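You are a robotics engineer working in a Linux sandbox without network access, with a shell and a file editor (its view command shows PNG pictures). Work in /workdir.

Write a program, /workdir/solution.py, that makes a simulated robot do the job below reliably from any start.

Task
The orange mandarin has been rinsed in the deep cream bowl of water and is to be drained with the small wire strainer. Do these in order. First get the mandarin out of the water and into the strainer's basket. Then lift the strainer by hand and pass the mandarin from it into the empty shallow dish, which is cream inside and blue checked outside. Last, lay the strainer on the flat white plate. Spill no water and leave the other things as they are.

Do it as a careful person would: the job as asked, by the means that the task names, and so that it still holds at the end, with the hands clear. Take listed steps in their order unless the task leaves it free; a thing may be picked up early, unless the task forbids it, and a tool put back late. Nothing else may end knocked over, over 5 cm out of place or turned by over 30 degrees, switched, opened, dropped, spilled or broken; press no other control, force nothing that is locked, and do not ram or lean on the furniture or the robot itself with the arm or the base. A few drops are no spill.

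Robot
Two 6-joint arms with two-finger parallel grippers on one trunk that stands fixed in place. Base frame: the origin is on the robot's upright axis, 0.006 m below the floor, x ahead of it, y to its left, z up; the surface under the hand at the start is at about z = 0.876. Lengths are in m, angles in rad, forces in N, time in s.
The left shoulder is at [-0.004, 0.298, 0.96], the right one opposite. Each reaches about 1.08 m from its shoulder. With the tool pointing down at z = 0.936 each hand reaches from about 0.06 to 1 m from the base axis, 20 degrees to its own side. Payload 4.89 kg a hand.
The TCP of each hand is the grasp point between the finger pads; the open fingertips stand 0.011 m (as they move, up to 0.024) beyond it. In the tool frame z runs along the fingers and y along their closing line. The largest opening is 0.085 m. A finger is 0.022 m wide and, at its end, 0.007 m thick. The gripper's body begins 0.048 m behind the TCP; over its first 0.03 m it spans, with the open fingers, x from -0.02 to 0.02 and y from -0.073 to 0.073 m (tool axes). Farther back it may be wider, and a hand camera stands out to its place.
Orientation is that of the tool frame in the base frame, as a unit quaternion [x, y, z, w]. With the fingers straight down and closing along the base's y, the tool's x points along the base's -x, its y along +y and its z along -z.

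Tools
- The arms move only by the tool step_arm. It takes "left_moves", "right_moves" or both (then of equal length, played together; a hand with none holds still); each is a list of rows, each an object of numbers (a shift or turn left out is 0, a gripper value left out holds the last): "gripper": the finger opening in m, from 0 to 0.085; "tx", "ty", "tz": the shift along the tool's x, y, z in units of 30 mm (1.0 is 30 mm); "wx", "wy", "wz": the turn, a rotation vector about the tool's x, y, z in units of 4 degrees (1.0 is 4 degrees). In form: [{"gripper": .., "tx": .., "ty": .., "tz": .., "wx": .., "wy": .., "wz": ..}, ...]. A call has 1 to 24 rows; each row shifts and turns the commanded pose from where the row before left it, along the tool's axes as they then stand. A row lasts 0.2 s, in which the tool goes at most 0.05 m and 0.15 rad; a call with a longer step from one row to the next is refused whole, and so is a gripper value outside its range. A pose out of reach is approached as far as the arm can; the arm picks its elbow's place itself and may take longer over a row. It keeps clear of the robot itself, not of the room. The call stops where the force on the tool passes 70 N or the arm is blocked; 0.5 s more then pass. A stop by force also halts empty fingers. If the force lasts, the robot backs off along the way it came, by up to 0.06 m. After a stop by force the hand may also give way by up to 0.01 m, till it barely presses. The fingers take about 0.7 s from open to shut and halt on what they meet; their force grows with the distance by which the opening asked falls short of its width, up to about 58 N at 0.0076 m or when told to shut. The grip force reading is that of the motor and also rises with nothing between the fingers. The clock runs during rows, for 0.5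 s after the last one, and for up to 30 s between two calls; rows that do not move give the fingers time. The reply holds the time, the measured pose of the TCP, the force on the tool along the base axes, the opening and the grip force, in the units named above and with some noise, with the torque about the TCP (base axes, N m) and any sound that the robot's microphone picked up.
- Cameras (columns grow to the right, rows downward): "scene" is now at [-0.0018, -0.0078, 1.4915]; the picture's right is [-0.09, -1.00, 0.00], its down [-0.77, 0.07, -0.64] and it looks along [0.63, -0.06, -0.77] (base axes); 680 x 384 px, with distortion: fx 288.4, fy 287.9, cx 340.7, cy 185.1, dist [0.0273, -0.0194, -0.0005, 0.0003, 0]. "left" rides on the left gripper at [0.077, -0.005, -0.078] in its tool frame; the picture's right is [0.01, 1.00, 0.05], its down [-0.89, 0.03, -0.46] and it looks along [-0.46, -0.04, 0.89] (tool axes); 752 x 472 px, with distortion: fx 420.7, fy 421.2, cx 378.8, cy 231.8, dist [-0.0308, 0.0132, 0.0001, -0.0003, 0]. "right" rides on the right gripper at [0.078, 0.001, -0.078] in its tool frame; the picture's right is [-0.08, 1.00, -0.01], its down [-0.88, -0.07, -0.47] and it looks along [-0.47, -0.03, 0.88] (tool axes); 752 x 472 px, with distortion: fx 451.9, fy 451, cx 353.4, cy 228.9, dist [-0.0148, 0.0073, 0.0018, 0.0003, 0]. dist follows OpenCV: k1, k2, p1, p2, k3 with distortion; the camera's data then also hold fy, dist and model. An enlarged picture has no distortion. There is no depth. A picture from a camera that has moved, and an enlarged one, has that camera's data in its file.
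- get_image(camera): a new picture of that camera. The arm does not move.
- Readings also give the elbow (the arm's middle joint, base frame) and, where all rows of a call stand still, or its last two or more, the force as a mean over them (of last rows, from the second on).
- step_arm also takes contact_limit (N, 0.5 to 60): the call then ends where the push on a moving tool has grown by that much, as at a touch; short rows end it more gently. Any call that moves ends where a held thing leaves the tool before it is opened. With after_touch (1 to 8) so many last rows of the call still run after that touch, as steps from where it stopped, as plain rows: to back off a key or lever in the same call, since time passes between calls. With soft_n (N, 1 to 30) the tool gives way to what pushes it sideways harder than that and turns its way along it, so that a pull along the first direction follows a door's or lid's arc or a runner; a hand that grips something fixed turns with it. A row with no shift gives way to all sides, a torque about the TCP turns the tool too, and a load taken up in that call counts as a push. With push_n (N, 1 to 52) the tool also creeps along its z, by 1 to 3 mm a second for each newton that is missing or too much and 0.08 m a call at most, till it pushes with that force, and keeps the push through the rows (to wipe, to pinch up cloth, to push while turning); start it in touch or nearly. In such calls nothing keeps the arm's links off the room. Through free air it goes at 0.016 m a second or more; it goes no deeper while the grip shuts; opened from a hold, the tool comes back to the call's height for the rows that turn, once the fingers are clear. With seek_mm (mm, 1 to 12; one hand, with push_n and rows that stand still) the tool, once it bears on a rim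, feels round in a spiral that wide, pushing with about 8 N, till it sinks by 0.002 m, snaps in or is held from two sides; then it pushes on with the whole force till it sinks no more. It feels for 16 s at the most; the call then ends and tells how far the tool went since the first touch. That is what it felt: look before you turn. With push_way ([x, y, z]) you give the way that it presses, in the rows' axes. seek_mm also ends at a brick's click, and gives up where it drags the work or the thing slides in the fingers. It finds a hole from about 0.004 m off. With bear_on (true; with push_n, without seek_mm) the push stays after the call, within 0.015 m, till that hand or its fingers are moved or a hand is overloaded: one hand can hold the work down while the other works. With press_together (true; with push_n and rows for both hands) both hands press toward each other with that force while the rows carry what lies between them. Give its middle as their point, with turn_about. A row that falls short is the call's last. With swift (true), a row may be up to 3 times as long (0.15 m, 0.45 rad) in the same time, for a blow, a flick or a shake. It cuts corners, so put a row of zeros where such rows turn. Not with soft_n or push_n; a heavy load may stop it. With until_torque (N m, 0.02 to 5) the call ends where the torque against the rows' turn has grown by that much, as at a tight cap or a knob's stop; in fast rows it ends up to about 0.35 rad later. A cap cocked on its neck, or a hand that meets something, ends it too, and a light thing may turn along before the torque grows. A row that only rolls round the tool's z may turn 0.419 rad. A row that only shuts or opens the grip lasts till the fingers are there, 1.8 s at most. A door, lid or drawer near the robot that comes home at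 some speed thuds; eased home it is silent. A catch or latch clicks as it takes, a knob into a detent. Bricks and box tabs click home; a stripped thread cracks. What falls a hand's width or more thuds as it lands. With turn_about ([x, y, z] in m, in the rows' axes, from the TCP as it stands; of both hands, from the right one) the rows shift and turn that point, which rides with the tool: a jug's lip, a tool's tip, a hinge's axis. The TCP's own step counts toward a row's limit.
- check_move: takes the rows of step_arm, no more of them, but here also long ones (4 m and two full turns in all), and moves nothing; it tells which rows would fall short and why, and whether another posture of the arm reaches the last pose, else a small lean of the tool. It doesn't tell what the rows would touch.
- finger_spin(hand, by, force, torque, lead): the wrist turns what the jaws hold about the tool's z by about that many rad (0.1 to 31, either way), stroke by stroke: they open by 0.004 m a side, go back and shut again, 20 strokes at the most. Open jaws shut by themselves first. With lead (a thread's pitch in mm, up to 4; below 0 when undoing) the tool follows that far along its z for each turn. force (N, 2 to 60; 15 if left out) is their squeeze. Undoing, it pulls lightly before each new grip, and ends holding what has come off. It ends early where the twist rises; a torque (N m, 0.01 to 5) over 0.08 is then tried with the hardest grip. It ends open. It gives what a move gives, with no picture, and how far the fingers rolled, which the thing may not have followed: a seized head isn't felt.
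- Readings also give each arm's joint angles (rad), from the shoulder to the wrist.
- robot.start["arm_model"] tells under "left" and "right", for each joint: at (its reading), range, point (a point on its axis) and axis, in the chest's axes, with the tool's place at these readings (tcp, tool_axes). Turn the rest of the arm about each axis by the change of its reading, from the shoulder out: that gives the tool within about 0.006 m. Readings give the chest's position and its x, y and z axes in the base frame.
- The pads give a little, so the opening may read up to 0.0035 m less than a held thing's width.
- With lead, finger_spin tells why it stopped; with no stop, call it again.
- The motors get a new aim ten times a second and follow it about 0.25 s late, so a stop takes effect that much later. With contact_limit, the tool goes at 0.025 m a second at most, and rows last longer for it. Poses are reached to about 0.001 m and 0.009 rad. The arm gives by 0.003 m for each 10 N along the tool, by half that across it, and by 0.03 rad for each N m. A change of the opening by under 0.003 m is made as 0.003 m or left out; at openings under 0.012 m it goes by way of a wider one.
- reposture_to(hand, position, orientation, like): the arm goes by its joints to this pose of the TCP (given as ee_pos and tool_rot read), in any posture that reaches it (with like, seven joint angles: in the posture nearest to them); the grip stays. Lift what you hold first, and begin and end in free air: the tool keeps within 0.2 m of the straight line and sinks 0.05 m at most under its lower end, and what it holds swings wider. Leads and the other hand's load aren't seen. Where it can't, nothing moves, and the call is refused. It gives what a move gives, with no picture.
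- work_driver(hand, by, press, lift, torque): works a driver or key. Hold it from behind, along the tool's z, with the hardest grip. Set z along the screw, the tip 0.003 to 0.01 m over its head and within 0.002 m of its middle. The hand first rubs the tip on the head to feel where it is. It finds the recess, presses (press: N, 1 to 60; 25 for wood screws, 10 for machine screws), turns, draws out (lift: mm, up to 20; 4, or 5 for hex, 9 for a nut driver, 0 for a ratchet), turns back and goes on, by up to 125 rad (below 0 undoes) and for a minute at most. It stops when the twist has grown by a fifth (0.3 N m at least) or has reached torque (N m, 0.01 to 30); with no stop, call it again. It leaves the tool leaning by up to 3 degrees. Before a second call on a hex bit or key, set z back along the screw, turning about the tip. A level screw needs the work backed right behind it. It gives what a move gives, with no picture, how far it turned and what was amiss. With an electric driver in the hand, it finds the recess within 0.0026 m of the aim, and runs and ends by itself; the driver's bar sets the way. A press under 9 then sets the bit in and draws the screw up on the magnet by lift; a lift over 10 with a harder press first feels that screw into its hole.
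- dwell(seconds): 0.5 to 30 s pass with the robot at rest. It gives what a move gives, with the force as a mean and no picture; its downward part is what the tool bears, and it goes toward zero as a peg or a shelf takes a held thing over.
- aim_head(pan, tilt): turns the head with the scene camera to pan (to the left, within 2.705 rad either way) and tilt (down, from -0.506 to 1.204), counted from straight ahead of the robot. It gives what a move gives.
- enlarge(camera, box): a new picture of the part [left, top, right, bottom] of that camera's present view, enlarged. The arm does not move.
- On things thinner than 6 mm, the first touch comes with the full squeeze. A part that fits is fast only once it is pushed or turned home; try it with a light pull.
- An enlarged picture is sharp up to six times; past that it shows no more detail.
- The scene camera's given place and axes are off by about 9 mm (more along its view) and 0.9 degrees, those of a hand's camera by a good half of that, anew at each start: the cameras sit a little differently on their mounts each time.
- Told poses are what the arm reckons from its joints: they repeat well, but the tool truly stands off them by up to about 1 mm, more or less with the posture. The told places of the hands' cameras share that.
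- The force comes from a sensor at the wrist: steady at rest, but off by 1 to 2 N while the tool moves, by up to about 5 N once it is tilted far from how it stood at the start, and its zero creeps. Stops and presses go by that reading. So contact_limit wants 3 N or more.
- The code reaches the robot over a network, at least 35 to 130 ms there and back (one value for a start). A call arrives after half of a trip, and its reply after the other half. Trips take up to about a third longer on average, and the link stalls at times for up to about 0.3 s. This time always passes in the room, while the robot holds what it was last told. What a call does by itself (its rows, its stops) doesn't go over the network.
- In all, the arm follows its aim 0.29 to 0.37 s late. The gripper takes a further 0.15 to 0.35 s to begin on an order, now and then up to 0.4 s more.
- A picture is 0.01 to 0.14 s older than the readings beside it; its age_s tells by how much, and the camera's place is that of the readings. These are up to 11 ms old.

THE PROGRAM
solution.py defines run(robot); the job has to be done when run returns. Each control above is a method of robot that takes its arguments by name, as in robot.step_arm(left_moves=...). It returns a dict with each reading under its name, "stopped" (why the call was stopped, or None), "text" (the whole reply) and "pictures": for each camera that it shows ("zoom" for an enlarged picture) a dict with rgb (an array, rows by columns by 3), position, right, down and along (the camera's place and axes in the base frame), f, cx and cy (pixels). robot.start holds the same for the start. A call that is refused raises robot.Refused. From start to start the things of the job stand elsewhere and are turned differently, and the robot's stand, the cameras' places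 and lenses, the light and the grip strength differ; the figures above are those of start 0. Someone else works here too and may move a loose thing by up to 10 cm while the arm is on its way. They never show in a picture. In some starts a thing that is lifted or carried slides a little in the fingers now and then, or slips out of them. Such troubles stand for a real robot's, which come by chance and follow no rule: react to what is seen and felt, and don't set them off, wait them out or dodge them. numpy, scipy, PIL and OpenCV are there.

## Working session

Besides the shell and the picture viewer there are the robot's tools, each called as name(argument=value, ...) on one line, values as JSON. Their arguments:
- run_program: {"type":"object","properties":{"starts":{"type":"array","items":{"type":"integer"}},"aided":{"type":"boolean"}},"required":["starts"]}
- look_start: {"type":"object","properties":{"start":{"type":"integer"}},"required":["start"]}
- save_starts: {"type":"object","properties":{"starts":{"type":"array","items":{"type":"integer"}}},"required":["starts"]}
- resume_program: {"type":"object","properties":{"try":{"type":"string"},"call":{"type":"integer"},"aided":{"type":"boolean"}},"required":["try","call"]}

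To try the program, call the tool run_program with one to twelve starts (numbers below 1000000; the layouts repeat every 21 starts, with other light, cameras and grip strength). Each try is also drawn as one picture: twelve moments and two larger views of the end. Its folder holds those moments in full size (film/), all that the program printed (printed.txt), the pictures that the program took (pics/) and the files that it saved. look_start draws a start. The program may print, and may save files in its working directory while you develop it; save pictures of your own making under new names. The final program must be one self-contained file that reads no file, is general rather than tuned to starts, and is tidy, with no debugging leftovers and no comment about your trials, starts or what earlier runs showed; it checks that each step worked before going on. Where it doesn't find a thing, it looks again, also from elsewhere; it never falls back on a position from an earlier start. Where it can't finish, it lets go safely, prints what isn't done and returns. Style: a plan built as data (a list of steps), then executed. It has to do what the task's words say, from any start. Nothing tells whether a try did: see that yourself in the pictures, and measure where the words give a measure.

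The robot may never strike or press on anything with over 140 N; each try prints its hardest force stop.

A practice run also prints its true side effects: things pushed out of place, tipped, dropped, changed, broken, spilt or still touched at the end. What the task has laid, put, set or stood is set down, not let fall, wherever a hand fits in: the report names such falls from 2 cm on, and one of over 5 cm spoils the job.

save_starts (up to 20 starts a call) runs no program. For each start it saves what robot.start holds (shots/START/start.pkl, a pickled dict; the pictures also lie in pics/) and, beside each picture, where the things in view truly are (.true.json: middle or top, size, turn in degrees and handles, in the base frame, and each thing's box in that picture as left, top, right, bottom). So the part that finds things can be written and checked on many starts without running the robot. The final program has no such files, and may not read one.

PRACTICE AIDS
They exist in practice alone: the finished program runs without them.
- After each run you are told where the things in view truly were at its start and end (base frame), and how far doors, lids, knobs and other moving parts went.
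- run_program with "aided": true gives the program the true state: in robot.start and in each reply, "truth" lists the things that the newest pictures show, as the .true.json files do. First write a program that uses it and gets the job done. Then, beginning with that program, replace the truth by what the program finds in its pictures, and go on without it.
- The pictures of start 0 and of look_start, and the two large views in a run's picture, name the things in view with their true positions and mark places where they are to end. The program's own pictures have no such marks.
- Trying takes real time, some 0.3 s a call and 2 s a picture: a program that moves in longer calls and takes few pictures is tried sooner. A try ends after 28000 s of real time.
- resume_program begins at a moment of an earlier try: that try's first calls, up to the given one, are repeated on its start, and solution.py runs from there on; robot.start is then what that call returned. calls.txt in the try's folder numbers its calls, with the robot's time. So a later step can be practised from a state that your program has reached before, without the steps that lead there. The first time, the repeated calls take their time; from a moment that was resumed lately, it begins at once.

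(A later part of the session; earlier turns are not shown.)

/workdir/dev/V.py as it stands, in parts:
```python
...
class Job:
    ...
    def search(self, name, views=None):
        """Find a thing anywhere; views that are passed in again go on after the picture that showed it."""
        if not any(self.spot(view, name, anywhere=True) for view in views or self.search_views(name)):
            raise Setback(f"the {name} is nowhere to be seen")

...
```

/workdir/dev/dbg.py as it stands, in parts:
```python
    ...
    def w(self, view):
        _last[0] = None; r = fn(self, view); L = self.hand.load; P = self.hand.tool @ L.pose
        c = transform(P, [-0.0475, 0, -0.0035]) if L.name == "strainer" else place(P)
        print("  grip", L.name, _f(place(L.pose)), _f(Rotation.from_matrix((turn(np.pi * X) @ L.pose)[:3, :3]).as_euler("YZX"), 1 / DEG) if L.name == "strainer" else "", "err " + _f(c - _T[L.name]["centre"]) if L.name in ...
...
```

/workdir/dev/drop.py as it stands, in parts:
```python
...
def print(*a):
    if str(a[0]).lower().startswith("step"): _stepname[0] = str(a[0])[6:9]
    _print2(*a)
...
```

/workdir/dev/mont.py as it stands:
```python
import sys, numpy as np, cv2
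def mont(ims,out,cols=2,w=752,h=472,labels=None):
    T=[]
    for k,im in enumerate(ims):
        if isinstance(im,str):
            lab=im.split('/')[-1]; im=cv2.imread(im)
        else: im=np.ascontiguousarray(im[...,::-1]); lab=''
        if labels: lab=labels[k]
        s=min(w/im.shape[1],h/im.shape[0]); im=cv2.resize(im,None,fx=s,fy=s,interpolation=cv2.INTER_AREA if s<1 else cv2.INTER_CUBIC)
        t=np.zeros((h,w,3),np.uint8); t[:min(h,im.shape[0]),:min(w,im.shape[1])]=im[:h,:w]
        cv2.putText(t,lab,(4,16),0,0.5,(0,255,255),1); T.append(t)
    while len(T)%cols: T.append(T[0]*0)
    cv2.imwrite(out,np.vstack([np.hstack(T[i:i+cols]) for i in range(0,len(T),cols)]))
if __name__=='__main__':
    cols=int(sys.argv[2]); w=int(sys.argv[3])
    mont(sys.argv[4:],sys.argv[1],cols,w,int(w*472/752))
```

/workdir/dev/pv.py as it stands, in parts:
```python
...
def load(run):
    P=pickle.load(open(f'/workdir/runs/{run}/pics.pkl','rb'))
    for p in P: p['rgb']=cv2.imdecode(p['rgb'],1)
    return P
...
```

View /workdir/runs/046_start1057/film.png

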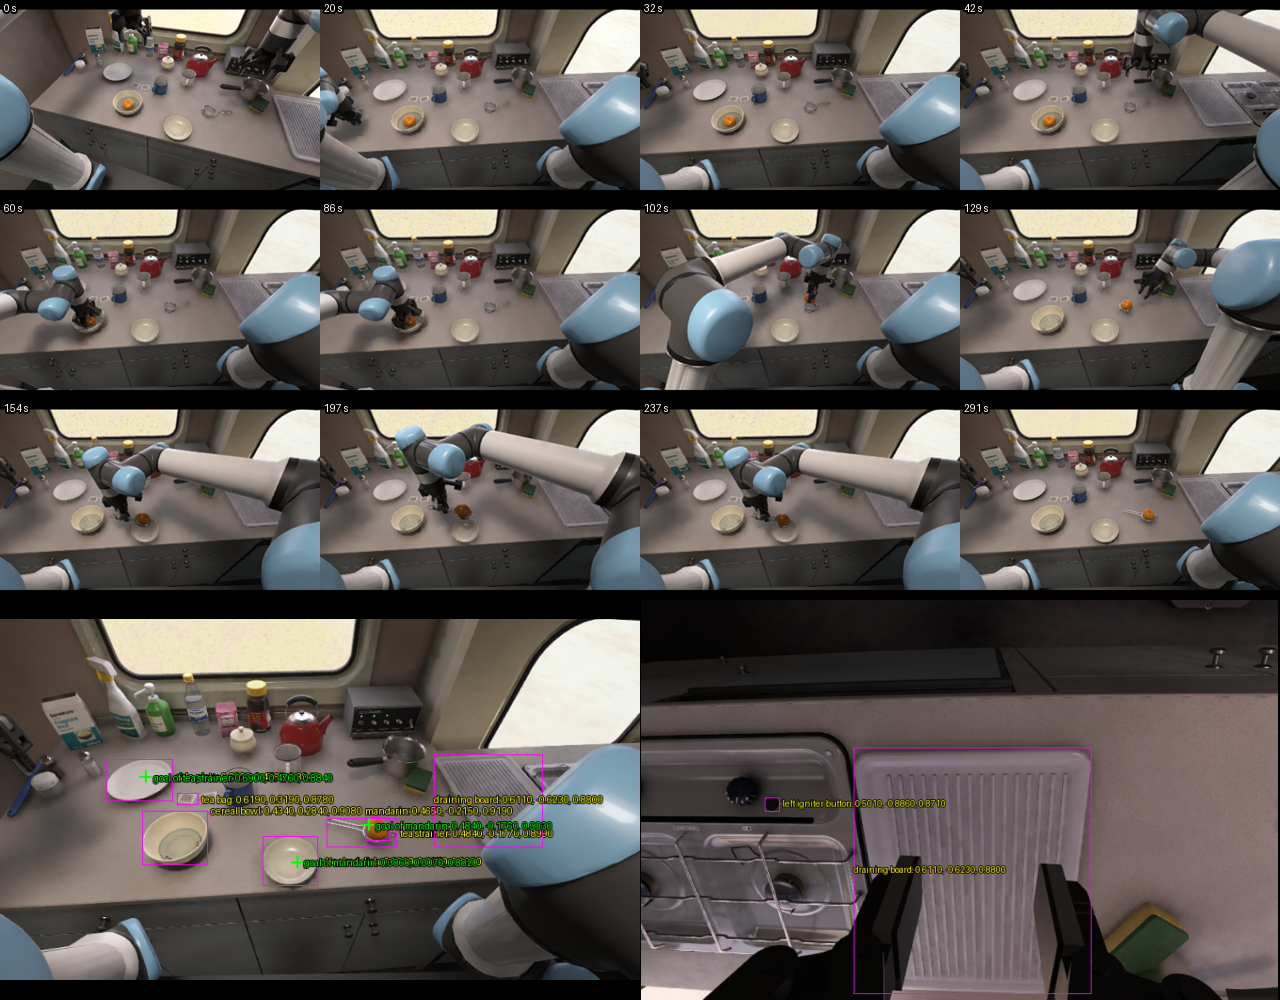

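```bash
cd /workdir && cat > /tmp/g.py <<'EOF'
import glob,re,pickle,os
for d in sorted(glob.glob('runs/0[2-4]*')):
    if not os.path.exists(d+'/log.txt'): continue
    L=open(d+'/log.txt').read().split('\n')
    try: i=next(k for k,l in enumerate(L) if l.startswith('step: take the mandarin'))
    except StopIteration: continue
    j=next((k for k,l in enumerate(L) if l.startswith('step: set the mand')),len(L))
    ws=[re.search(r' w (\S+) (\S+)',l).groups() for l in L[i:j] if ' w ' in l]
    ws=[w for w in ws if float(w[0])<0.07 and float(w[0])>0.04]
    mx=max([float(re.search(r' w (\S+) (\S+)',l).group(2)) for l in L if ' w ' in l and ' F ' in l])
    sz=''
    try:
        P=pickle.load(open(d+'/pics.pkl','rb'))
        T=next(p['T'] for p in P if 'mandarin' in p['T'] and 'strainer' in p['T'])
        sz=(T['mandarin']['size'],T['strainer']['size'])
    except Exception as e: sz=e
    print(d[5:],' '.join('%s/%s'%w for w in ws[:4]),'max',mx,sz)
EOF
python3 /tmp/g.py | awk '!s[substr($1,5)]++' | cut -c1-170
```

```text
023_start12  max 0.2 ([0.062, 0.062, 0.046], [0.184, 0.065, 0.047])
023_start13 0.0579/10.9 0.0579/10.5 max 19.6 ([0.062, 0.062, 0.046], [0.184, 0.065, 0.047])
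023_start14 0.0601/22.5 0.0601/22.2 max 45.3 ([0.062, 0.062, 0.046], [0.184, 0.065, 0.047])
023_start15 0.0569/19.8 0.0569/19.8 max 96.3 ([0.062, 0.062, 0.046], [0.184, 0.065, 0.047])
023_start16  max 0.2 ([0.062, 0.062, 0.046], [0.184, 0.065, 0.047])
023_start17 0.0591/25.7 0.0591/25.0 max 46.2 ([0.062, 0.062, 0.046], [0.184, 0.065, 0.047])
023_start18 0.0576/35.4 0.0576/34.2 max 84.2 ([0.062, 0.062, 0.046], [0.184, 0.065, 0.047])
023_start19 0.0583/25.3 0.0583/25.0 max 59.2 ([0.062, 0.062, 0.046], [0.184, 0.065, 0.047])
023_start20 0.0588/31.9 0.0588/31.4 max 31.9 ([0.062, 0.062, 0.046], [0.184, 0.065, 0.047])
023_start4 0.0576/17.2 0.0576/16.5 max 46.7 ([0.062, 0.062, 0.046], [0.184, 0.065, 0.047])
023_start7 0.0567/22.6 0.0567/21.9 max 92.3 ([0.062, 0.062, 0.046], [0.184, 0.065, 0.047])
029_start1001 0.0581/22.9 0.0581/22.2 max 42.4 ([0.062, 0.062, 0.046], [0.184, 0.065, 0.047])
029_start1002 0.0579/30.8 0.0579/30.6 max 84.1 ([0.062, 0.062, 0.046], [0.184, 0.065, 0.047])
029_start1003 0.0587/11.0 0.0587/10.9 max 19.5 ([0.062, 0.062, 0.046], [0.184, 0.065, 0.047])
029_start1004 0.0583/30.2 0.0583/29.3 max 83.3 ([0.062, 0.062, 0.046], [0.184, 0.065, 0.047])
029_start1005 0.058/19.3 0.058/19.0 max 52.2 ([0.062, 0.062, 0.046], [0.184, 0.065, 0.047])
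029_start1006 0.057/24.2 0.057/23.1 max 86.1 ([0.062, 0.062, 0.046], [0.184, 0.065, 0.047])
029_start1007 0.0568/15.2 0.0568/14.7 max 90.4 ([0.062, 0.062, 0.046], [0.184, 0.065, 0.047])
030_start1008 0.0581/11.0 0.0581/10.4 max 21.6 ([0.062, 0.062, 0.046], [0.184, 0.065, 0.047])
030_start1009 0.0575/24.2 0.0575/22.9 max 87.3 ([0.062, 0.062, 0.046], [0.184, 0.065, 0.047])
030_start1010 0.058/12.4 0.058/12.1 max 34.3 ([0.062, 0.062, 0.046], [0.184, 0.065, 0.047])
030_start1011 0.0583/29.0 0.0583/27.8 max 90.1 ([0.062, 0.062, 0.046], [0.184, 0.065, 0.047])
030_start1012 0.058/10.1 0.058/10.3 max 32.6 ([0.062, 0.062, 0.046], [0.184, 0.065, 0.047])
030_start1013 0.058/26.9 0.058/26.2 max 74.7 ([0.062, 0.062, 0.046], [0.184, 0.065, 0.047])
030_start1014 0.0583/14.4 0.0583/13.9 max 42.4 ([0.062, 0.062, 0.046], [0.184, 0.065, 0.047])
030_start1015 0.0581/23.4 0.0581/22.5 max 88.6 ([0.062, 0.062, 0.046], [0.184, 0.065, 0.047])
030_start1016 0.0575/20.6 0.0575/19.7 max 69.9 ([0.062, 0.062, 0.046], [0.184, 0.065, 0.047])
030_start1017 0.0576/16.4 0.0576/16.3 max 34.5 ([0.062, 0.062, 0.046], [0.184, 0.065, 0.047])
030_start1018 0.0576/37.0 0.0576/36.6 max 87.6 ([0.062, 0.062, 0.046], [0.184, 0.065, 0.047])
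030_start1019 0.0575/26.1 0.0575/25.5 max 70.0 ([0.062, 0.062, 0.046], [0.184, 0.065, 0.047])
031_start1020 0.0575/27.7 0.0575/26.7 max 76.9 ([0.062, 0.062, 0.046], [0.184, 0.065, 0.047])
032_start1021 0.0577/17.9 0.0577/17.6 max 43.3 ([0.062, 0.062, 0.046], [0.184, 0.065, 0.047])
032_start1022 0.0575/24.1 0.0575/23.7 max 89.5 ([0.062, 0.062, 0.046], [0.184, 0.065, 0.047])
032_start1023 0.0588/15.1 0.0588/15.1 max 35.3 ([0.062, 0.062, 0.046], [0.184, 0.065, 0.047])
032_start1024 0.0568/16.7 0.0568/16.1 max 90.4 ([0.062, 0.062, 0.046], [0.184, 0.065, 0.047])
033_start1025 0.057/13.1 0.057/12.7 max 41.3 ([0.062, 0.062, 0.046], [0.184, 0.065, 0.047])
033_start1026 0.058/14.1 0.058/13.7 max 32.6 ([0.062, 0.062, 0.046], [0.184, 0.065, 0.047])
033_start1027 0.0584/32.5 0.0584/30.4 max 51.4 ([0.062, 0.062, 0.046], [0.184, 0.065, 0.047])
033_start1028 0.0568/16.8 0.0568/15.8 max 53.1 ([0.062, 0.062, 0.046], [0.184, 0.065, 0.047])
033_start1029 0.0588/19.7 0.0588/20.0 max 54.1 ([0.062, 0.062, 0.046], [0.184, 0.065, 0.047])
033_start1030 0.0589/24.3 0.0589/24.7 max 53.4 ([0.062, 0.062, 0.046], [0.184, 0.065, 0.047])
033_start1031 0.0568/16.3 0.0568/15.7 max 53.3 ([0.062, 0.062, 0.046], [0.184, 0.065, 0.047])
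033_start1032 0.0595/14.9 0.0595/14.3 max 19.1 ([0.062, 0.062, 0.046], [0.184, 0.065, 0.047])
033_start1033 0.0588/34.1 0.0588/33.4 max 87.1 ([0.062, 0.062, 0.046], [0.184, 0.065, 0.047])
033_start1034 0.0571/15.7 0.0571/15.4 max 68.2 ([0.062, 0.062, 0.046], [0.184, 0.065, 0.047])
033_start1035 0.0577/21.4 0.0577/21.0 max 93.6 ([0.062, 0.062, 0.046], [0.184, 0.065, 0.047])
033_start1036 0.0564/15.3 0.0564/14.3 max 44.4 ([0.062, 0.062, 0.046], [0.184, 0.065, 0.047])
034_start1037 0.0573/20.3 0.0575/15.7 max 47.3 ([0.062, 0.062, 0.046], [0.184, 0.065, 0.047])
034_start1038 0.0571/15.9 0.0571/14.8 max 73.7 ([0.062, 0.062, 0.046], [0.184, 0.065, 0.047])
034_start1039 0.0592/14.5 0.0592/14.0 max 27.4 ([0.062, 0.062, 0.046], [0.184, 0.065, 0.047])
034_start1040 0.0575/11.5 0.0575/12.1 max 28.2 ([0.062, 0.062, 0.046], [0.184, 0.065, 0.047])
035_start1041 0.0573/19.6 0.0573/19.2 max 47.1 ([0.062, 0.062, 0.046], [0.184, 0.065, 0.047])
035_start1042 0.0588/24.5 0.0588/23.1 max 44.4 ([0.062, 0.062, 0.046], [0.184, 0.065, 0.047])
035_start1043 0.0585/17.0 0.0585/15.8 max 32.3 ([0.062, 0.062, 0.046], [0.184, 0.065, 0.047])
035_start1044 0.0577/15.3 0.0577/15.1 max 29.5 ([0.062, 0.062, 0.046], [0.184, 0.065, 0.047])
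035_start1045 0.0589/12.8 0.0589/12.6 max 33.1 ([0.062, 0.062, 0.046], [0.184, 0.065, 0.047])
035_start1046 0.0572/18.4 0.0572/17.5 max 78.1 ([0.062, 0.062, 0.046], [0.184, 0.065, 0.047])
035_start1047 0.058/22.2 0.0576/20.8 max 62.0 ([0.062, 0.062, 0.046], [0.184, 0.065, 0.047])
035_start1048 0.0584/13.7 0.0584/13.5 max 38.3 ([0.062, 0.062, 0.046], [0.184, 0.065, 0.047])
035_start1049 0.0587/17.6 0.0587/17.6 max 40.6 ([0.062, 0.062, 0.046], [0.184, 0.065, 0.047])
035_start1050 0.0567/15.4 0.0567/14.8 max 42.3 ([0.062, 0.062, 0.046], [0.184, 0.065, 0.047])
035_start1051 0.0573/23.4 0.0573/23.4 max 57.3 ([0.062, 0.062, 0.046], [0.184, 0.065, 0.047])
035_start1052 0.058/38.6 0.058/37.7 max 85.6 ([0.062, 0.062, 0.046], [0.184, 0.065, 0.047])
036_start0 0.058/20.9 0.058/20.5 max 58.2 ([0.062, 0.062, 0.046], [0.184, 0.065, 0.047])
036_start1 0.0576/27.4 0.0576/27.2 max 64.3 ([0.062, 0.062, 0.046], [0.184, 0.065, 0.047])
036_start2 0.058/23.2 0.058/22.6 max 62.2 ([0.062, 0.062, 0.046], [0.184, 0.065, 0.047])
036_start3 0.0577/21.0 0.0577/20.8 max 75.5 ([0.062, 0.062, 0.046], [0.184, 0.065, 0.047])
036_start5 0.0589/23.6 0.0589/22.8 max 50.5 ([0.062, 0.062, 0.046], [0.184, 0.065, 0.047])
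036_start6 0.0572/22.8 0.0572/21.7 max 65.3 ([0.062, 0.062, 0.046], [0.184, 0.065, 0.047])
037_start10 0.0568/24.6 0.0568/23.9 max 94.0 ([0.062, 0.062, 0.046], [0.184, 0.065, 0.047])
037_start11 0.0576/17.9 0.0576/16.8 max 56.9 ([0.062, 0.062, 0.046], [0.184, 0.065, 0.047])
037_start8 0.0585/32.5 0.0585/31.2 max 71.2 ([0.062, 0.062, 0.046], [0.184, 0.065, 0.047])
037_start9 0.0589/11.0 0.0589/11.6 max 21.4 ([0.062, 0.062, 0.046], [0.184, 0.065, 0.047])
046_start1053 0.0576/20.0 0.0576/19.4 max 62.2 ([0.062, 0.062, 0.046], [0.184, 0.065, 0.047])
046_start1054 0.0583/22.9 0.0583/21.5 max 49.6 ([0.062, 0.062, 0.046], [0.184, 0.065, 0.047])
046_start1055 0.058/34.4 0.058/33.3 max 96.4 ([0.062, 0.062, 0.046], [0.184, 0.065, 0.047])
046_start1056 0.058/19.4 0.058/19.3 max 45.2 ([0.062, 0.062, 0.046], [0.184, 0.065, 0.047])
046_start1057 0.0502/39.5 0.0555/0.0 0.0555/0.1 0.0555/0.1 max 73.9 ([0.062, 0.062, 0.046], [0.184, 0.065, 0.047])
046_start1058 0.058/27.1 0.058/26.0 max 90.3 ([0.062, 0.062, 0.046], [0.184, 0.065, 0.047])
046_start1059 0.0583/27.5 0.0583/26.1 max 96.2 ([0.062, 0.062, 0.046], [0.184, 0.065, 0.047])
046_start1060 0.0576/25.5 0.0576/24.7 max 79.7 ([0.062, 0.062, 0.046], [0.184, 0.065, 0.047])
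046_start1061 0.0571/18.9 0.0571/18.6 max 90.1 ([0.062, 0.062, 0.046], [0.184, 0.065, 0.047])
046_start1062 0.0573/24.1 0.0573/22.9 max 85.7 ([0.062, 0.062, 0.046], [0.184, 0.065, 0.047])
```

```bash
cd /workdir; grep -v "^ *pic" runs/046_start1053/log.txt | cut -c1-170 | awk '/step: lift the str/{f=1} f' | head -24; echo; for s in 1054 1056 1061; do grep -v "^ *pic" runs/046_start$s/log.txt | cut -c1-150 | awk '/step: tip/{f=1} f' | grep -E "truth strainer|grip strainer|stopped" | head -12; echo; done
```

```text
step: lift the strainer
    #54 t84 right rows 1 [0.529, -0.2634, 1.1252] w 0.0397 0.1 F [-0.3, 0.2, -0.2] q6 0.26 
  choose the strainer right 0.14 of 20
    #55 t87 right rows 10 [0.5954, -0.2574, 0.9571] w 0.0397 0.0 F [0.1, 2.2, 1.0] q6 -0.07 
    #56 pic 25 right
  spot strainer True [533.6 -268.0 897.7] err [1.6 1.0 -2.3] ypr [-169.5 -16.0 -1.7] [(0.89, 1.01)]
    #57 t91 right rows 13 [0.5669, -0.2622, 0.905] w 0.0397 0.0 F [0.5, 2.2, 1.0] q6 -0.086 
    #58 pic 26 right
  spot strainer True [534.0 -267.6 898.4] err [2.0 1.4 -1.6] ypr [-169.9 -16.4 -3.5] [(0.94, 1.01)]
    #59 t93 right rows 6 [0.5669, -0.262, 0.905] w 0.0179 17.5 F [0.7, 2.0, 1.2] q6 -0.084 
    #60 t94 right rows 1 [0.5669, -0.2621, 0.905] w 0.0179 60.8 F [0.8, 2.1, 0.9] q6 -0.084 
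      truth mandarin [0.49, -0.278, 0.946] yaw -125.0 tilt 33
      truth strainer [0.532, -0.269, 0.924] yaw -170.0 tilt 3
    #61 t96 right rows 6 [0.5667, -0.2621, 0.9299] w 0.0179 60.1 F [0.5, 2.2, -1.3] q6 -0.086 
    #62 pic 27 right
  grip strainer [68.6 0.0 38.4] [20.2 0.0 -0.0] err [1.9 0.9 -0.8] None
step: tip the mandarin into the dish
  choose the dish right 0.00 of 16
  carry strainer low 5 5 5 5 5 5 5 5 5 5 5 5 5 5 5 6 6 6 6 6 6 [(28, 'checked dish'), (39, 'milk pan'), (62, 'enamel mug')]
      truth mandarin [0.458, -0.094, 0.975] yaw -106.0 tilt 21
      truth strainer [0.498, -0.07, 0.966] yaw -151.0 tilt 18
    #63 t100 right rows 14 [0.5265, -0.0532, 0.9815] w 0.0179 61.1 F [0.2, 1.1, -1.6] q6 -0.066 
    #64 pic 28 right
  grip strainer [68.6 0.0 38.4] [20.2 0.0 -0.0] err [2.4 1.7 -0.1] None

      truth strainer [0.439, 0.016, 0.957] yaw -120.0 tilt 19
      truth strainer [0.417, 0.048, 0.964] yaw -120.0 tilt 19
  grip strainer [67.0 0.0 38.3] [18.6 0.0 -0.0] err [-0.0 -0.4 -1.6] None
  grip strainer [67.0 0.0 38.3] [18.6 0.0 -0.0] err [-0.0 -0.4 -1.6] None
      truth strainer [0.442, 0.097, 0.985] yaw -120.0 tilt 44
  grip strainer [67.0 0.0 38.3] [18.6 0.0 -0.0] err [0.7 -0.8 -1.7] None
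      truth strainer [0.443, 0.097, 0.945] yaw -120.0 tilt 44
      truth strainer [0.442, 0.097, 0.936] yaw -120.0 tilt 44
    #69 t118 right rows 20 [0.4514, 0.1118, 0.9631] w 0.0181 49.0 F [0.6, 0.0, 0.4] q6 -0.328 stopped in row 12 (right hand): the force on the tool ch
      truth strainer [0.443, 0.096, 0.939] yaw -119.0 tilt 44
      truth strainer [0.447, 0.102, 0.973] yaw -120.0 tilt 77
      truth strainer [0.437, 0.086, 0.982] yaw 60.0 tilt 104

      truth strainer [0.395, -0.114, 0.953] yaw -136.0 tilt 17
  grip strainer [67.7 0.0 38.5] [21.3 -0.0 -0.0] err [2.3 1.4 -1.0] None
  grip strainer [67.7 0.0 38.5] [21.3 -0.0 -0.0] err [2.3 1.4 -1.0] None
      truth strainer [0.435, -0.074, 0.974] yaw -136.0 tilt 42
  grip strainer [67.7 0.0 38.5] [21.3 -0.0 -0.0] err [3.0 1.6 0.0] None
      truth strainer [0.435, -0.074, 0.936] yaw -136.0 tilt 42
      truth strainer [0.435, -0.075, 0.926] yaw -136.0 tilt 42
    #70 t114 right rows 21 [0.4516, -0.0585, 0.9525] w 0.018 44.7 F [0.1, 0.4, -0.2] q6 -0.305 stopped in row 12 (right hand): the force on the tool c
      truth strainer [0.434, -0.074, 0.929] yaw -136.0 tilt 42
      truth strainer [0.441, -0.068, 0.963] yaw -137.0 tilt 75
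      truth strainer [0.428, -0.081, 0.97] yaw 48.0 tilt 102
      truth strainer [0.428, -0.081, 1.03] yaw 48.0 tilt 102

      truth strainer [0.503, 0.025, 0.959] yaw -75.0 tilt 21
  grip strainer [67.1 0.0 39.3] [16.1 0.0 -0.0] err [0.0 -0.7 -4.4] None
  grip strainer [67.1 0.0 39.3] [16.1 0.0 -0.0] err [0.0 -0.7 -4.4] None
      truth strainer [0.492, 0.076, 0.981] yaw -74.0 tilt 46
  grip strainer [67.1 0.0 39.3] [16.1 0.0 -0.0] err [-0.3 1.5 -4.3] None
      truth strainer [0.492, 0.077, 0.943] yaw -74.0 tilt 45
      truth strainer [0.492, 0.077, 0.93] yaw -75.0 tilt 45
    #72 t115 left rows 21 [0.488, 0.0935, 0.9588] w 0.018 89.4 F [-1.2, 0.2, 1.2] q6 2.29 stopped in row 13 (left hand): the force on the tool changed
      truth strainer [0.492, 0.076, 0.933] yaw -74.0 tilt 46
      truth strainer [0.491, 0.083, 0.967] yaw -71.0 tilt 79
      truth strainer [0.495, 0.063, 0.972] yaw 103.0 tilt 104
      truth strainer [0.495, 0.063, 1.032] yaw 103.0 tilt 104
```

```bash
cd /workdir && cp solution.py /tmp/solution_dev.py && cat > solution.py <<'EOF'
import numpy as np
def run(robot):
    out=[]
    for a in [0.062,0.061,0.060,0.059,0.058,0.057,0.056,0.056,0.056,0.055,0.054]:
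        r=robot.step_arm(left_moves=[{"gripper":a+0.005},{"gripper":a}])
        out.append("%.0f:%.1f/%.0f"%(a*1000,r["left_grip_width"]*1000,r["left_grasp_force"]))
    print(" ".join(out), r["t"]-robot.start["t"])
EOF
sed -n 38,42p runs/046_start1057/calls.txt | cut -c1-150
```

```text
38 53.8 s get_image
39 58.2 s step_arm
40 59.7 s step_arm
41 60.7 s step_arm
42 63.6 s step_arm
```

resume_program(try="046_start1057", call=39, aided=true)

```text
start 1057: the program ran to its end; ended at 79 s after 11 calls; force stops 0; side effects: mandarin broken; the hand isn't clear of mandarin; picture: runs/047_start1057/film.png
truly, at the start (base frame, m): mandarin middle [0.434, 0.284, 0.905], turned -96.0 degrees; tea strainer middle [0.547, -0.17, 0.898], turned 116.0 degrees; checked dish middle [0.386, 0.007, 0.89], turned -87.0 degrees; side plate middle [0.69, 0.476, 0.884], turned 162.0 degrees; cereal bowl middle [0.434, 0.284, 0.908], turned -96.0 degrees; enamel mug middle [0.61, 0.164, 0.914], turned 155.0 degrees; sponge middle [0.67, -0.387, 0.892]; tea bag middle [0.62, 0.254, 0.878]; milk pan middle [0.736, -0.287, 0.923], turned 116.0 degrees; tea bag middle [0.619, 0.319, 0.878]; enamel mug middle [0.729, 0.018, 0.914], turned -178.0 degrees; linen drawer middle [0.509, -0.191, 0.745], slid to 0.0 (shut 0.0, open 0.36)
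truly, at the end (base frame, m): mandarin middle [0.435, 0.284, 0.905], turned -95.0 degrees; tea strainer middle [0.547, -0.17, 0.898], turned 116.0 degrees; checked dish middle [0.386, 0.007, 0.89], turned -87.0 degrees; side plate middle [0.69, 0.476, 0.884], turned 162.0 degrees; cereal bowl middle [0.434, 0.284, 0.908], turned -96.0 degrees; tea bag middle [0.619, 0.319, 0.878]; tea bag middle [0.62, 0.254, 0.878]; enamel mug middle [0.61, 0.164, 0.914], turned 155.0 degrees; utensil drawer middle [0.47, 0.483, 0.745], slid to 0.0 (shut 0.0, open 0.36); draining board middle [0.611, -0.623, 0.88], turned -86.0 degrees; enamel mug middle [0.729, 0.018, 0.914], turned -178.0 degrees; sugar bowl middle [0.858, 0.175, 0.907], turned -83.0 degrees; sugar bowl lid middle [0.858, 0.175, 0.95], turned -83.0 degrees; left igniter button middle [0.501, -0.886, 0.871], slid to -0.0 (shut 0.0, open 0.003)
truly, parts that move: linen drawer slides from 0 (shut) to 360 (open) mm: 0 at the start, 0 to 0 on the way, 0 at the end; utensil drawer slides from 0 (shut) to 360 (open) mm: 0 at the start, 0 to 0 on the way, 0 at the end; dial turns from 0 (shut) to 355 (open) degrees: 0 at the start, 0 to 0 on the way, 0 at the end; main switch turns from 0 (shut) to 48 (open) degrees: 48 at the start, 48 to 48 on the way, 48 at the end; left igniter button slides from 0 (shut) to 3 (open) mm: -0 at the start, -0 to -0 on the way, -0 at the end
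62:62.3/0 61:60.8/0 60:60.0/1 59:59.7/0 58:57.8/0 57:57.8/0 56:56.6/2 56:56.2/3 56:56.2/2 55:55.5/0 54:54.3/0 20.299999999999997
```

```bash
cd /workdir/dev && cat pv.py; python3 pv.py 046_start1057 20 21 24 25 28 31; sed -n 1,3p ../runs/047_start1057/calls.txt; sed -n 37,52p ../runs/047_start1057/calls.txt; ls ../runs/047_start1057/film
```

```text
import sys,pickle,cv2,numpy as np
from mont import mont
def load(run):
    P=pickle.load(open(f'/workdir/runs/{run}/pics.pkl','rb'))
    for p in P: p['rgb']=cv2.imdecode(p['rgb'],1)
    return P
if __name__=='__main__':
    P=load(sys.argv[1]); ids=[int(a) for a in sys.argv[2:]]
    mont([P[i]['rgb'] for i in ids],'/tmp/m.png',2 if len(ids)<=4 else 3,752 if len(ids)<=4 else 560,472 if len(ids)<=4 else 352,[str(i) for i in ids])
1 0.1 s get_image
2 0.3 s get_image
3 1.7 s aim_head
37 53.7 s step_arm
38 53.8 s get_image
39 58.2 s step_arm
40 59.7 s step_arm
41 61.4 s step_arm
42 63.3 s step_arm
43 65.7 s step_arm
44 67.4 s step_arm
45 69.1 s step_arm
46 70.8 s step_arm
47 72.8 s step_arm
48 74.7 s step_arm
49 76.8 s step_arm
50 78.5 s step_arm
00_0s.png
01_5s.png
02_11s.png
03_25s.png
04_32s.png
05_37s.png
06_44s.png
07_50s.png
08_58s.png
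09_69s.png
10_75s.png
11_79s.png
```

View /tmp/m.png

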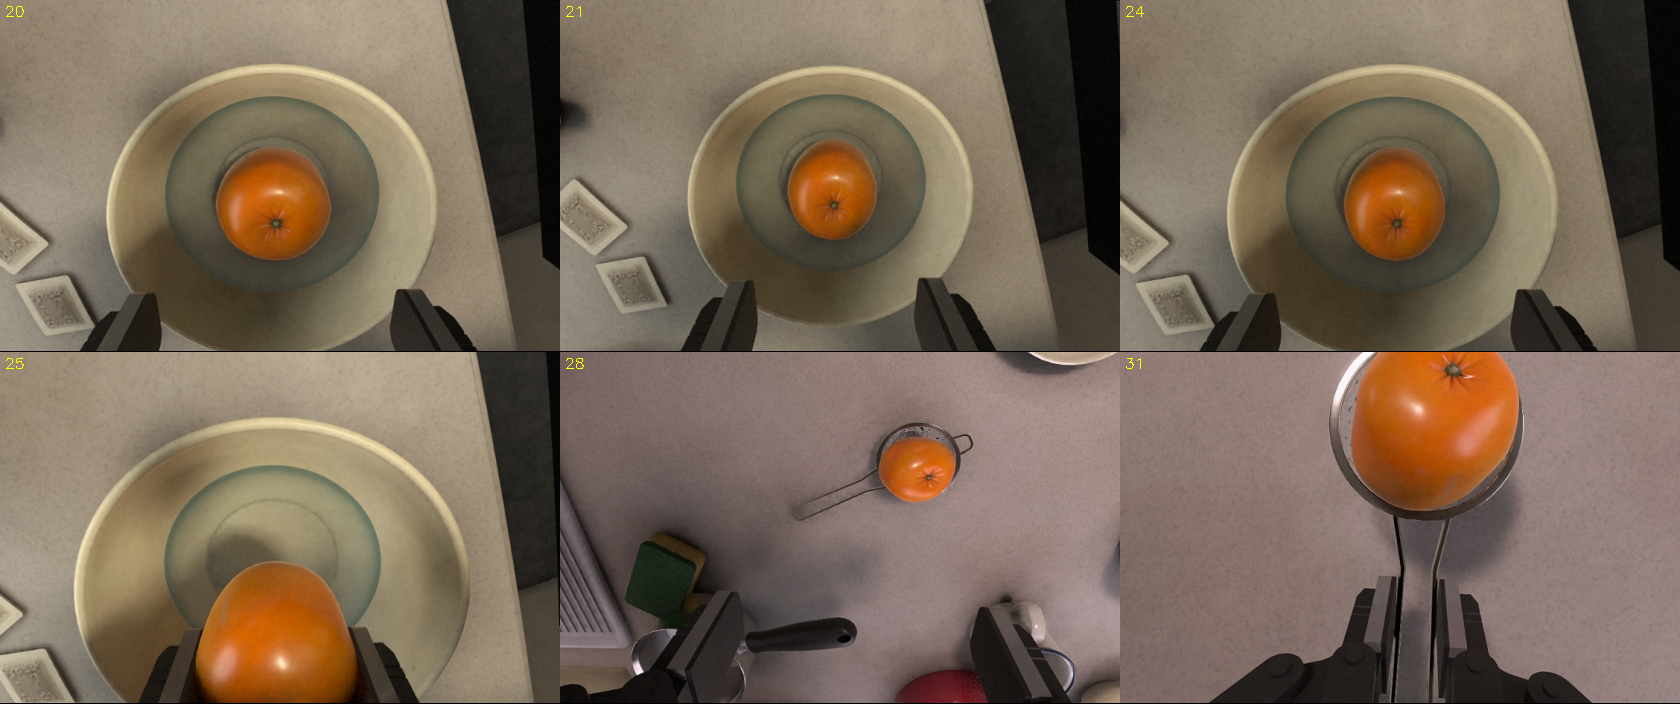

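```bash
cd /workdir && cat > solution.py <<'EOF'
import numpy as np, cv2
def run(robot):
    f=open("log.txt","w")
    def size():
        r=robot.get_image(camera="left"); p=r["pictures"]["left"]["rgb"].astype(float)
        m=(p[...,0]>1.9*p[...,2])&(p[...,0]>60)
        t=[t for t in r.get("truth",[]) if "mandarin" in str(t.get("name"))]
        return m.sum(), m.sum(1).max(), t
    print(size(),file=f)
    for a in [0.070,0.066,0.063,0.060,0.057]:
        r=robot.step_arm(left_moves=[{"gripper":a}])
        print(a,r["left_grip_width"],r["left_grasp_force"],r["left_force"],r["text"][-200:].replace("\n"," | "),file=f)
        r=robot.dwell(seconds=1)
        print("   later",r["left_grip_width"],r["left_grasp_force"],size()[:2],file=f)
    r=robot.step_arm(left_moves=[{"gripper":0.077}])
    print(size(),file=f)
    f.close()
EOF
```

```text
(no output)
```

resume_program(try="046_start1057", call=39, aided=true)

```text
start 1057: the program ran to its end; ended at 75 s after 18 calls; force stops 0; side effects: the hand isn't clear of mandarin; picture: runs/048_start1057/film.png
truly, at the start (base frame, m): mandarin middle [0.434, 0.284, 0.905], turned -96.0 degrees; tea strainer middle [0.547, -0.17, 0.898], turned 116.0 degrees; checked dish middle [0.386, 0.007, 0.89], turned -87.0 degrees; side plate middle [0.69, 0.476, 0.884], turned 162.0 degrees; cereal bowl middle [0.434, 0.284, 0.908], turned -96.0 degrees; enamel mug middle [0.61, 0.164, 0.914], turned 155.0 degrees; sponge middle [0.67, -0.387, 0.892]; tea bag middle [0.62, 0.254, 0.878]; milk pan middle [0.736, -0.287, 0.923], turned 116.0 degrees; tea bag middle [0.619, 0.319, 0.878]; enamel mug middle [0.729, 0.018, 0.914], turned -178.0 degrees; linen drawer middle [0.509, -0.191, 0.745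], slid to 0.0 (shut 0.0, open 0.36)
truly, at the end (base frame, m): mandarin middle [0.434, 0.284, 0.905], turned -96.0 degrees; tea strainer middle [0.547, -0.17, 0.898], turned 116.0 degrees; checked dish middle [0.386, 0.007, 0.89], turned -87.0 degrees; side plate middle [0.69, 0.476, 0.884], turned 162.0 degrees; cereal bowl middle [0.434, 0.284, 0.908], turned -96.0 degrees; tea bag middle [0.619, 0.319, 0.878]; tea bag middle [0.62, 0.254, 0.878]; enamel mug middle [0.61, 0.164, 0.914], turned 155.0 degrees; utensil drawer middle [0.47, 0.483, 0.745], slid to 0.0 (shut 0.0, open 0.36); draining board middle [0.611, -0.623, 0.88], turned -86.0 degrees; enamel mug middle [0.729, 0.018, 0.914], turned -178.0 degrees; sugar bowl middle [0.858, 0.175, 0.907], turned -83.0 degrees; sugar bowl lid middle [0.858, 0.175, 0.95], turned -83.0 degrees; left igniter button middle [0.501, -0.886, 0.871], slid to -0.0 (shut 0.0, open 0.003)
truly, parts that move: linen drawer slides from 0 (shut) to 360 (open) mm: 0 at the start, 0 to 0 on the way, 0 at the end; utensil drawer slides from 0 (shut) to 360 (open) mm: 0 at the start, 0 to 0 on the way, 0 at the end; left igniter button slides from 0 (shut) to 3 (open) mm: -0 at the start, -0 to -0 on the way, -0 at the end
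```

```bash
cd /workdir && cat $(ls -d runs/048*)/log.txt | cut -c1-600
```

```text
(np.int64(36956), np.int64(274), [{'name': 'mandarin', 'centre': [0.434, 0.284, 0.905], 'size': [0.062, 0.062, 0.046], 'yaw': -96.0, 'tilt': 0, 'foot_top_z': [0.882, 0.928]}])
0.07 0.0703 0.0 [-0.1, 0.4, -0.8] 58] | left joints allow a turn about the tool's z of: [4.189, -1.745] | chest position: [0.0002, 0.0002, 0.9602] | chest axes: [[1.0, 0.0, 0.0], [0.0, 1.0, 0.0], [0.0, 0.0, 1.0]] | head pan, tilt: [0.0, 0.82]
   later 0.0703 0.0 (np.int64(37147), np.int64(272))
0.066 0.0665 0.0 [0.3, 0.1, -0.4] 58] | left joints allow a turn about the tool's z of: [4.189, -1.745] | chest position: [0.0002, 0.0002, 0.9602] | chest axes: [[1.0, 0.0, 0.0], [0.0, 1.0, 0.0], [0.0, 0.0, 1.0]] | head pan, tilt: [0.0, 0.82]
   later 0.0665 0.1 (np.int64(36999), np.int64(272))
0.063 0.0631 0.0 [0.2, 0.0, -0.7] 58] | left joints allow a turn about the tool's z of: [4.189, -1.745] | chest position: [0.0002, 0.0002, 0.9602] | chest axes: [[1.0, 0.0, 0.0], [0.0, 1.0, 0.0], [0.0, 0.0, 1.0]] | head pan, tilt: [0.0, 0.82]
   later 0.0631 0.1 (np.int64(36915), np.int64(272))
0.06 0.0604 0.3 [0.3, 0.1, -0.4] 58] | left joints allow a turn about the tool's z of: [4.189, -1.745] | chest position: [0.0002, 0.0002, 0.9602] | chest axes: [[1.0, 0.0, 0.0], [0.0, 1.0, 0.0], [0.0, 0.0, 1.0]] | head pan, tilt: [0.0, 0.82]
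   later 0.0604 0.6 (np.int64(36496), np.int64(269))
0.057 0.0578 10.9 [0.7, -0.1, 1.0] 58] | left joints allow a turn about the tool's z of: [4.189, -1.745] | chest position: [0.0002, 0.0002, 0.9602] | chest axes: [[1.0, 0.0, 0.0], [0.0, 1.0, 0.0], [0.0, 0.0, 1.0]] | head pan, tilt: [0.0, 0.82]
   later 0.0578 11.1 (np.int64(34995), np.int64(256))
(np.int64(36889), np.int64(272), [{'name': 'mandarin', 'centre': [0.434, 0.284, 0.905], 'size': [0.062, 0.062, 0.046], 'yaw': -96.0, 'tilt': 0, 'foot_top_z': [0.882, 0.928]}])
```

```bash
cd /workdir && cat > solution.py <<'EOF'
import numpy as np, cv2
def run(robot):
    s=min(("left","right"),key=lambda s:robot.start[s+"_ee_pos"][2])
    out=[]
    for a in [0.063,0.060,0.057,0.054,0.051,0.048,0.045]:
        r=robot.step_arm(**{s+"_moves":[{"gripper":a}]})
        q=robot.dwell(seconds=2)
        out.append("%.0f:%.1f/%.0f>%.1f/%.0f"%(a*1000,r[s+"_grip_width"]*1000,r[s+"_grasp_force"],q[s+"_grip_width"]*1000,q[s+"_grasp_force"]))
    print(s," ".join(out))
EOF
for s in 1055 1054 1058; do grep -n " w 0.05[6-9]" runs/046_start$s/log.txt | head -1; done;  grep -n " w 0.05[6-9]" runs/033_start1036/log.txt runs/030_start1015/log.txt | head -20 | awk -F: '!s[$1]++'
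```

```text
64:    #39 t57 right rows 1 [0.4579, 0.2292, 0.9164] w 0.058 34.4 F [0.1, 0.7, 3.1] q6 0.351 
64:    #39 t60 right rows 1 [0.4928, 0.2288, 0.9112] w 0.0583 22.9 F [0.4, 0.3, 2.8] q6 0.094 
64:    #39 t57 right rows 1 [0.4728, 0.2407, 0.9162] w 0.058 27.1 F [-0.6, -0.2, 2.6] q6 0.351 
runs/033_start1036/log.txt:65:    #40 t61 left rows 1 [0.4351, 0.2854, 0.9161] w 0.0564 15.3 F [-0.6, 0.6, 2.2] q6 1.234 
runs/030_start1015/log.txt:58:    #37 t51 left rows 1 [0.4353, 0.2842, 0.9168] w 0.0581 23.4 F [-0.7, -0.3, 2.5] q6 0.709 
```

resume_program(try="046_start1055", call=38)

```text
start 1055: the program ran to its end; ended at 85 s after 14 calls; force stops 0; side effects: mandarin broken; mandarin is still touched; picture: runs/049_start1055/film.png
truly, at the start (base frame, m): mandarin middle [0.457, 0.228, 0.906], turned -90.0 degrees; tea strainer middle [0.455, -0.231, 0.898], turned 153.0 degrees; checked dish middle [0.43, 0.038, 0.89], turned -72.0 degrees; side plate middle [0.786, 0.272, 0.885], turned -80.0 degrees; cereal bowl middle [0.457, 0.229, 0.909], turned -90.0 degrees; enamel mug middle [0.668, 0.147, 0.915], turned 153.0 degrees; tea bag middle [0.647, 0.22, 0.878]; tea bag middle [0.644, 0.285, 0.878]; enamel mug middle [0.651, -0.013, 0.915], turned -170.0 degrees; sugar bowl lid middle [0.865, 0.063, 0.946], turned -83.0 degrees; sponge middle [0.72, -0.442, 0.891]
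truly, at the end (base frame, m): mandarin middle [0.457, 0.228, 0.906], turned -89.0 degrees; checked dish middle [0.43, 0.038, 0.89], turned -72.0 degrees; side plate middle [0.786, 0.272, 0.885], turned -80.0 degrees; cereal bowl middle [0.457, 0.228, 0.909], turned -90.0 degrees; tea bag middle [0.647, 0.22, 0.878]; tea bag middle [0.644, 0.285, 0.878]; enamel mug middle [0.668, 0.147, 0.915], turned 153.0 degrees; utensil drawer middle [0.489, 0.443, 0.745], slid to 0.0 (shut 0.0, open 0.36); enamel mug middle [0.651, -0.013, 0.915], turned -170.0 degrees; dial middle [0.618, 0.664, 0.923], turned to 0.0 degrees (shut 0.0, open 355.0); kitchen timer middle [0.618, 0.664, 0.892], turned -102.0 degrees; sugar bowl middle [0.865, 0.063, 0.905], turned -83.0 degrees; sugar bowl lid middle [0.865, 0.063, 0.946], turned -83.0 degrees
truly, parts that move: dial turns from 0 (shut) to 355 (open) degrees: 0 at the start, 0 to 0 on the way, 0 at the end; utensil drawer slides from 0 (shut) to 360 (open) mm: 0 at the start, 0 to 0 on the way, 0 at the end; linen drawer slides from 0 (shut) to 360 (open) mm: 0 at the start, 0 to 0 on the way, 0 at the end
right 63:63.2/0>63.2/0 60:60.5/2>60.5/2 57:66.4/1>58.4/9 54:57.1/25>57.1/24 51:56.1/52>56.1/52 48:54.0/61>54.0/60 45:52.7/79>52.5/79
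```

resume_program(try="046_start1057", call=39)

```text
start 1057: the program ran to its end; ended at 88 s after 14 calls; force stops 0; side effects: mandarin broken; mandarin is still touched; picture: runs/050_start1057/film.png
truly, at the start (base frame, m): mandarin middle [0.434, 0.284, 0.905], turned -96.0 degrees; tea strainer middle [0.547, -0.17, 0.898], turned 116.0 degrees; checked dish middle [0.386, 0.007, 0.89], turned -87.0 degrees; side plate middle [0.69, 0.476, 0.884], turned 162.0 degrees; cereal bowl middle [0.434, 0.284, 0.908], turned -96.0 degrees; enamel mug middle [0.61, 0.164, 0.914], turned 155.0 degrees; sponge middle [0.67, -0.387, 0.892]; tea bag middle [0.62, 0.254, 0.878]; milk pan middle [0.736, -0.287, 0.923], turned 116.0 degrees; tea bag middle [0.619, 0.319, 0.878]; enamel mug middle [0.729, 0.018, 0.914], turned -178.0 degrees; linen drawer middle [0.509, -0.191, 0.745], slid to 0.0 (shut 0.0, open 0.36)
truly, at the end (base frame, m): mandarin middle [0.433, 0.284, 0.905], turned -95.0 degrees; tea strainer middle [0.547, -0.17, 0.898], turned 116.0 degrees; checked dish middle [0.386, 0.007, 0.89], turned -87.0 degrees; side plate middle [0.69, 0.476, 0.884], turned 162.0 degrees; cereal bowl middle [0.434, 0.284, 0.908], turned -96.0 degrees; tea bag middle [0.619, 0.319, 0.878]; tea bag middle [0.62, 0.254, 0.878]; enamel mug middle [0.61, 0.164, 0.914], turned 155.0 degrees; utensil drawer middle [0.47, 0.483, 0.745], slid to 0.0 (shut 0.0, open 0.36); draining board middle [0.611, -0.623, 0.88], turned -86.0 degrees; enamel mug middle [0.729, 0.018, 0.914], turned -178.0 degrees; sugar bowl middle [0.858, 0.175, 0.907], turned -83.0 degrees; sugar bowl lid middle [0.858, 0.175, 0.95], turned -83.0 degrees; left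 igniter button middle [0.501, -0.886, 0.871], slid to -0.0 (shut 0.0, open 0.003)
truly, parts that move: linen drawer slides from 0 (shut) to 360 (open) mm: 0 at the start, 0 to 0 on the way, 0 at the end; utensil drawer slides from 0 (shut) to 360 (open) mm: 0 at the start, 0 to 0 on the way, 0 at the end; left igniter button slides from 0 (shut) to 3 (open) mm: -0 at the start, -0 to -0 on the way, -0 at the end
left 63:63.1/0>63.1/0 60:60.4/0>60.4/1 57:57.4/1>57.4/0 54:53.6/9>53.6/9 51:52.8/14>52.8/14 48:50.5/28>50.5/27 45:47.1/22>47.1/23
```

```bash
cd /workdir && for d in 046_start1061 032_start1024 029_start1007 035_start1050; do grep " w 0.05[6-9]" runs/$d/log.txt | head -1; done; python3 /tmp/g.py > /tmp/g.txt; for d in runs/0[34]*; do l=$(grep -s " w 0.05[0-9]" $d/log.txt | head -1); case "$l" in *left*) echo $d $(echo $l | cut -d' ' -f9-11) $(grep " left rows" $d/log.txt | grep -o " w [0-9.]* [0-9.]*" | awk '{if($3>m)m=$3}END{print m}');; esac; done
```

```text
    #41 t62 left rows 1 [0.5838, 0.182, 0.9058] w 0.0571 18.9 F [-0.8, -0.2, 3.7] q6 0.817 
    #40 t60 right rows 1 [0.4951, 0.2676, 0.906] w 0.0568 16.7 F [0.5, -0.5, 2.1] q6 0.093 
    #36 t50 right rows 1 [0.4933, 0.194, 0.9106] w 0.0568 15.2 F [0.2, 0.5, 3.3] q6 0.346 
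    #39 t56 right rows 1 [0.5218, 0.1595, 0.9191] w 0.0567 15.4 F [0.1, 0.1, 3.0] q6 -0.188 
runs/030_start1009 w 0.0575 24.2 75.4
runs/030_start1012 w 0.058 10.1 32.2
runs/030_start1015 w 0.0581 23.4 77.8
runs/030_start1016 w 0.0575 20.6 59.2
runs/030_start1017 w 0.0576 16.4 34.3
runs/030_start1018 w 0.0576 37.0 37.0
runs/031_start1005 w 0.0576 19.2 52.5
runs/031_start1018 w 0.0568 24.4 90.5
runs/032_start1018 w 0.058 36.9 77.0
runs/032_start1021 w 0.0577 17.9 43.3
runs/032_start1023 w 0.0588 15.1 35.3
runs/033_start1026 w 0.058 14.1 32.6
runs/033_start1027 w 0.0584 32.5 51.1
runs/033_start1030 w 0.0589 24.3 47.3
runs/033_start1031 w 0.0568 16.3 53.3
runs/033_start1033 w 0.0588 34.1 74.6
runs/033_start1036 w 0.0564 15.3 44.4
runs/034_start1026 w 0.058 14.6 32.1
runs/034_start1036 w 0.0564 14.7 44.2
runs/034_start1038 w 0.0571 15.9 73.7
runs/034_start1039 w 0.0592 14.5 27.3
runs/034_start1040 w 0.0575 11.5 28.2
runs/035_start1042 w 0.0588 24.5 44.4
runs/035_start1044 w 0.0577 15.3 29.5
runs/035_start1047 w 0.058 22.2 55.5
runs/035_start1048 w 0.0584 13.7 13.7
runs/035_start1051 w 0.0573 23.4 57.3
runs/035_start1052 w 0.058 38.6 85.6
runs/036_start2 w 0.058 23.2 62.2
runs/036_start4 w 0.0576 17.2 46.2
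runs/036_start7 w 0.0567 22.8 92.1
runs/037_start10 w 0.0568 24.6 82.0
runs/037_start11 w 0.0576 17.9 56.9
runs/037_start13 w 0.0579 11.0 20.5
runs/037_start15 w 0.0566 22.2 93.6
runs/037_start9 w 0.0589 11.0 21.4
runs/038_start10 w 0.0573 21.8 81.0
runs/038_start11 w 0.0581 17.5 55.8
runs/038_start13 w 0.0579 11.8 21.0
runs/046_start1057 w 0.0502 39.5 39.5
runs/046_start1059 w 0.0583 27.5 96.2
runs/046_start1060 w 0.0576 25.5 79.7
runs/046_start1061 w 0.0571 18.9 90.1
```

resume_program(try="033_start1036", call=39)

```text
start 1036: the program ran to its end; ended at 89 s after 14 calls; force stops 0; side effects: mandarin broken; mandarin is still touched; picture: runs/051_start1036/film.png
truly, at the start (base frame, m): mandarin middle [0.434, 0.284, 0.905], turned -96.0 degrees; tea strainer middle [0.547, -0.17, 0.898], turned 116.0 degrees; checked dish middle [0.386, 0.007, 0.89], turned -87.0 degrees; side plate middle [0.69, 0.476, 0.884], turned 162.0 degrees; cereal bowl middle [0.434, 0.284, 0.908], turned -96.0 degrees; enamel mug middle [0.61, 0.164, 0.914], turned 155.0 degrees; tea bag middle [0.62, 0.254, 0.878]; tea bag middle [0.619, 0.319, 0.878]; sponge middle [0.67, -0.387, 0.892]; milk pan middle [0.736, -0.287, 0.923], turned 116.0 degrees; enamel mug middle [0.729, 0.018, 0.914], turned -178.0 degrees; sugar bowl lid middle [0.858, 0.175, 0.95], turned -83.0 degrees; linen drawer middle [0.509, -0.191, 0.745], slid to 0.0 (shut 0.0, open 0.36); sugar bowl middle [0.858, 0.175, 0.907], turned -83.0 degrees; kettle lid middle [0.898, -0.029, 0.987], turned 89.0 degrees
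truly, at the end (base frame, m): mandarin middle [0.435, 0.284, 0.905], turned -96.0 degrees; tea strainer middle [0.547, -0.17, 0.898], turned 116.0 degrees; checked dish middle [0.386, 0.007, 0.89], turned -87.0 degrees; side plate middle [0.69, 0.476, 0.884], turned 162.0 degrees; cereal bowl middle [0.434, 0.284, 0.908], turned -96.0 degrees; tea bag middle [0.619, 0.319, 0.878]; tea bag middle [0.62, 0.254, 0.878]; enamel mug middle [0.61, 0.164, 0.914], turned 155.0 degrees; utensil drawer middle [0.47, 0.483, 0.745], slid to 0.0 (shut 0.0, open 0.36); enamel mug middle [0.729, 0.018, 0.914], turned -178.0 degrees; draining board middle [0.611, -0.623, 0.88], turned -86.0 degrees; sugar bowl middle [0.858, 0.175, 0.907], turned -83.0 degrees; sugar bowl lid middle [0.858, 0.175, 0.95], turned -83.0 degrees; left igniter button middle [0.501, -0.886, 0.871], slid to -0.0 (shut 0.0, open 0.003)
truly, parts that move: linen drawer slides from 0 (shut) to 360 (open) mm: 0 at the start, 0 to 0 on the way, 0 at the end; utensil drawer slides from 0 (shut) to 360 (open) mm: 0 at the start, 0 to 0 on the way, 0 at the end; dial turns from 0 (shut) to 355 (open) degrees: 0 at the start, 0 to 0 on the way, 0 at the end; main switch turns from 0 (shut) to 48 (open) degrees: 48 at the start, 48 to 48 on the way, 48 at the end; water pump switch turns from 0 (shut) to 48 (open) degrees: 48 at the start, 48 to 48 on the way, 48 at the end; left igniter button slides from 0 (shut) to 3 (open) mm: -0 at the start, -0 to -0 on the way, -0 at the end
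left 63:63.6/0>63.6/0 60:60.4/0>60.4/0 57:58.3/6>58.3/6 54:56.9/14>56.9/14 51:54.4/16>54.4/16 48:52.0/21>52.0/21 45:48.8/22>48.8/21
```

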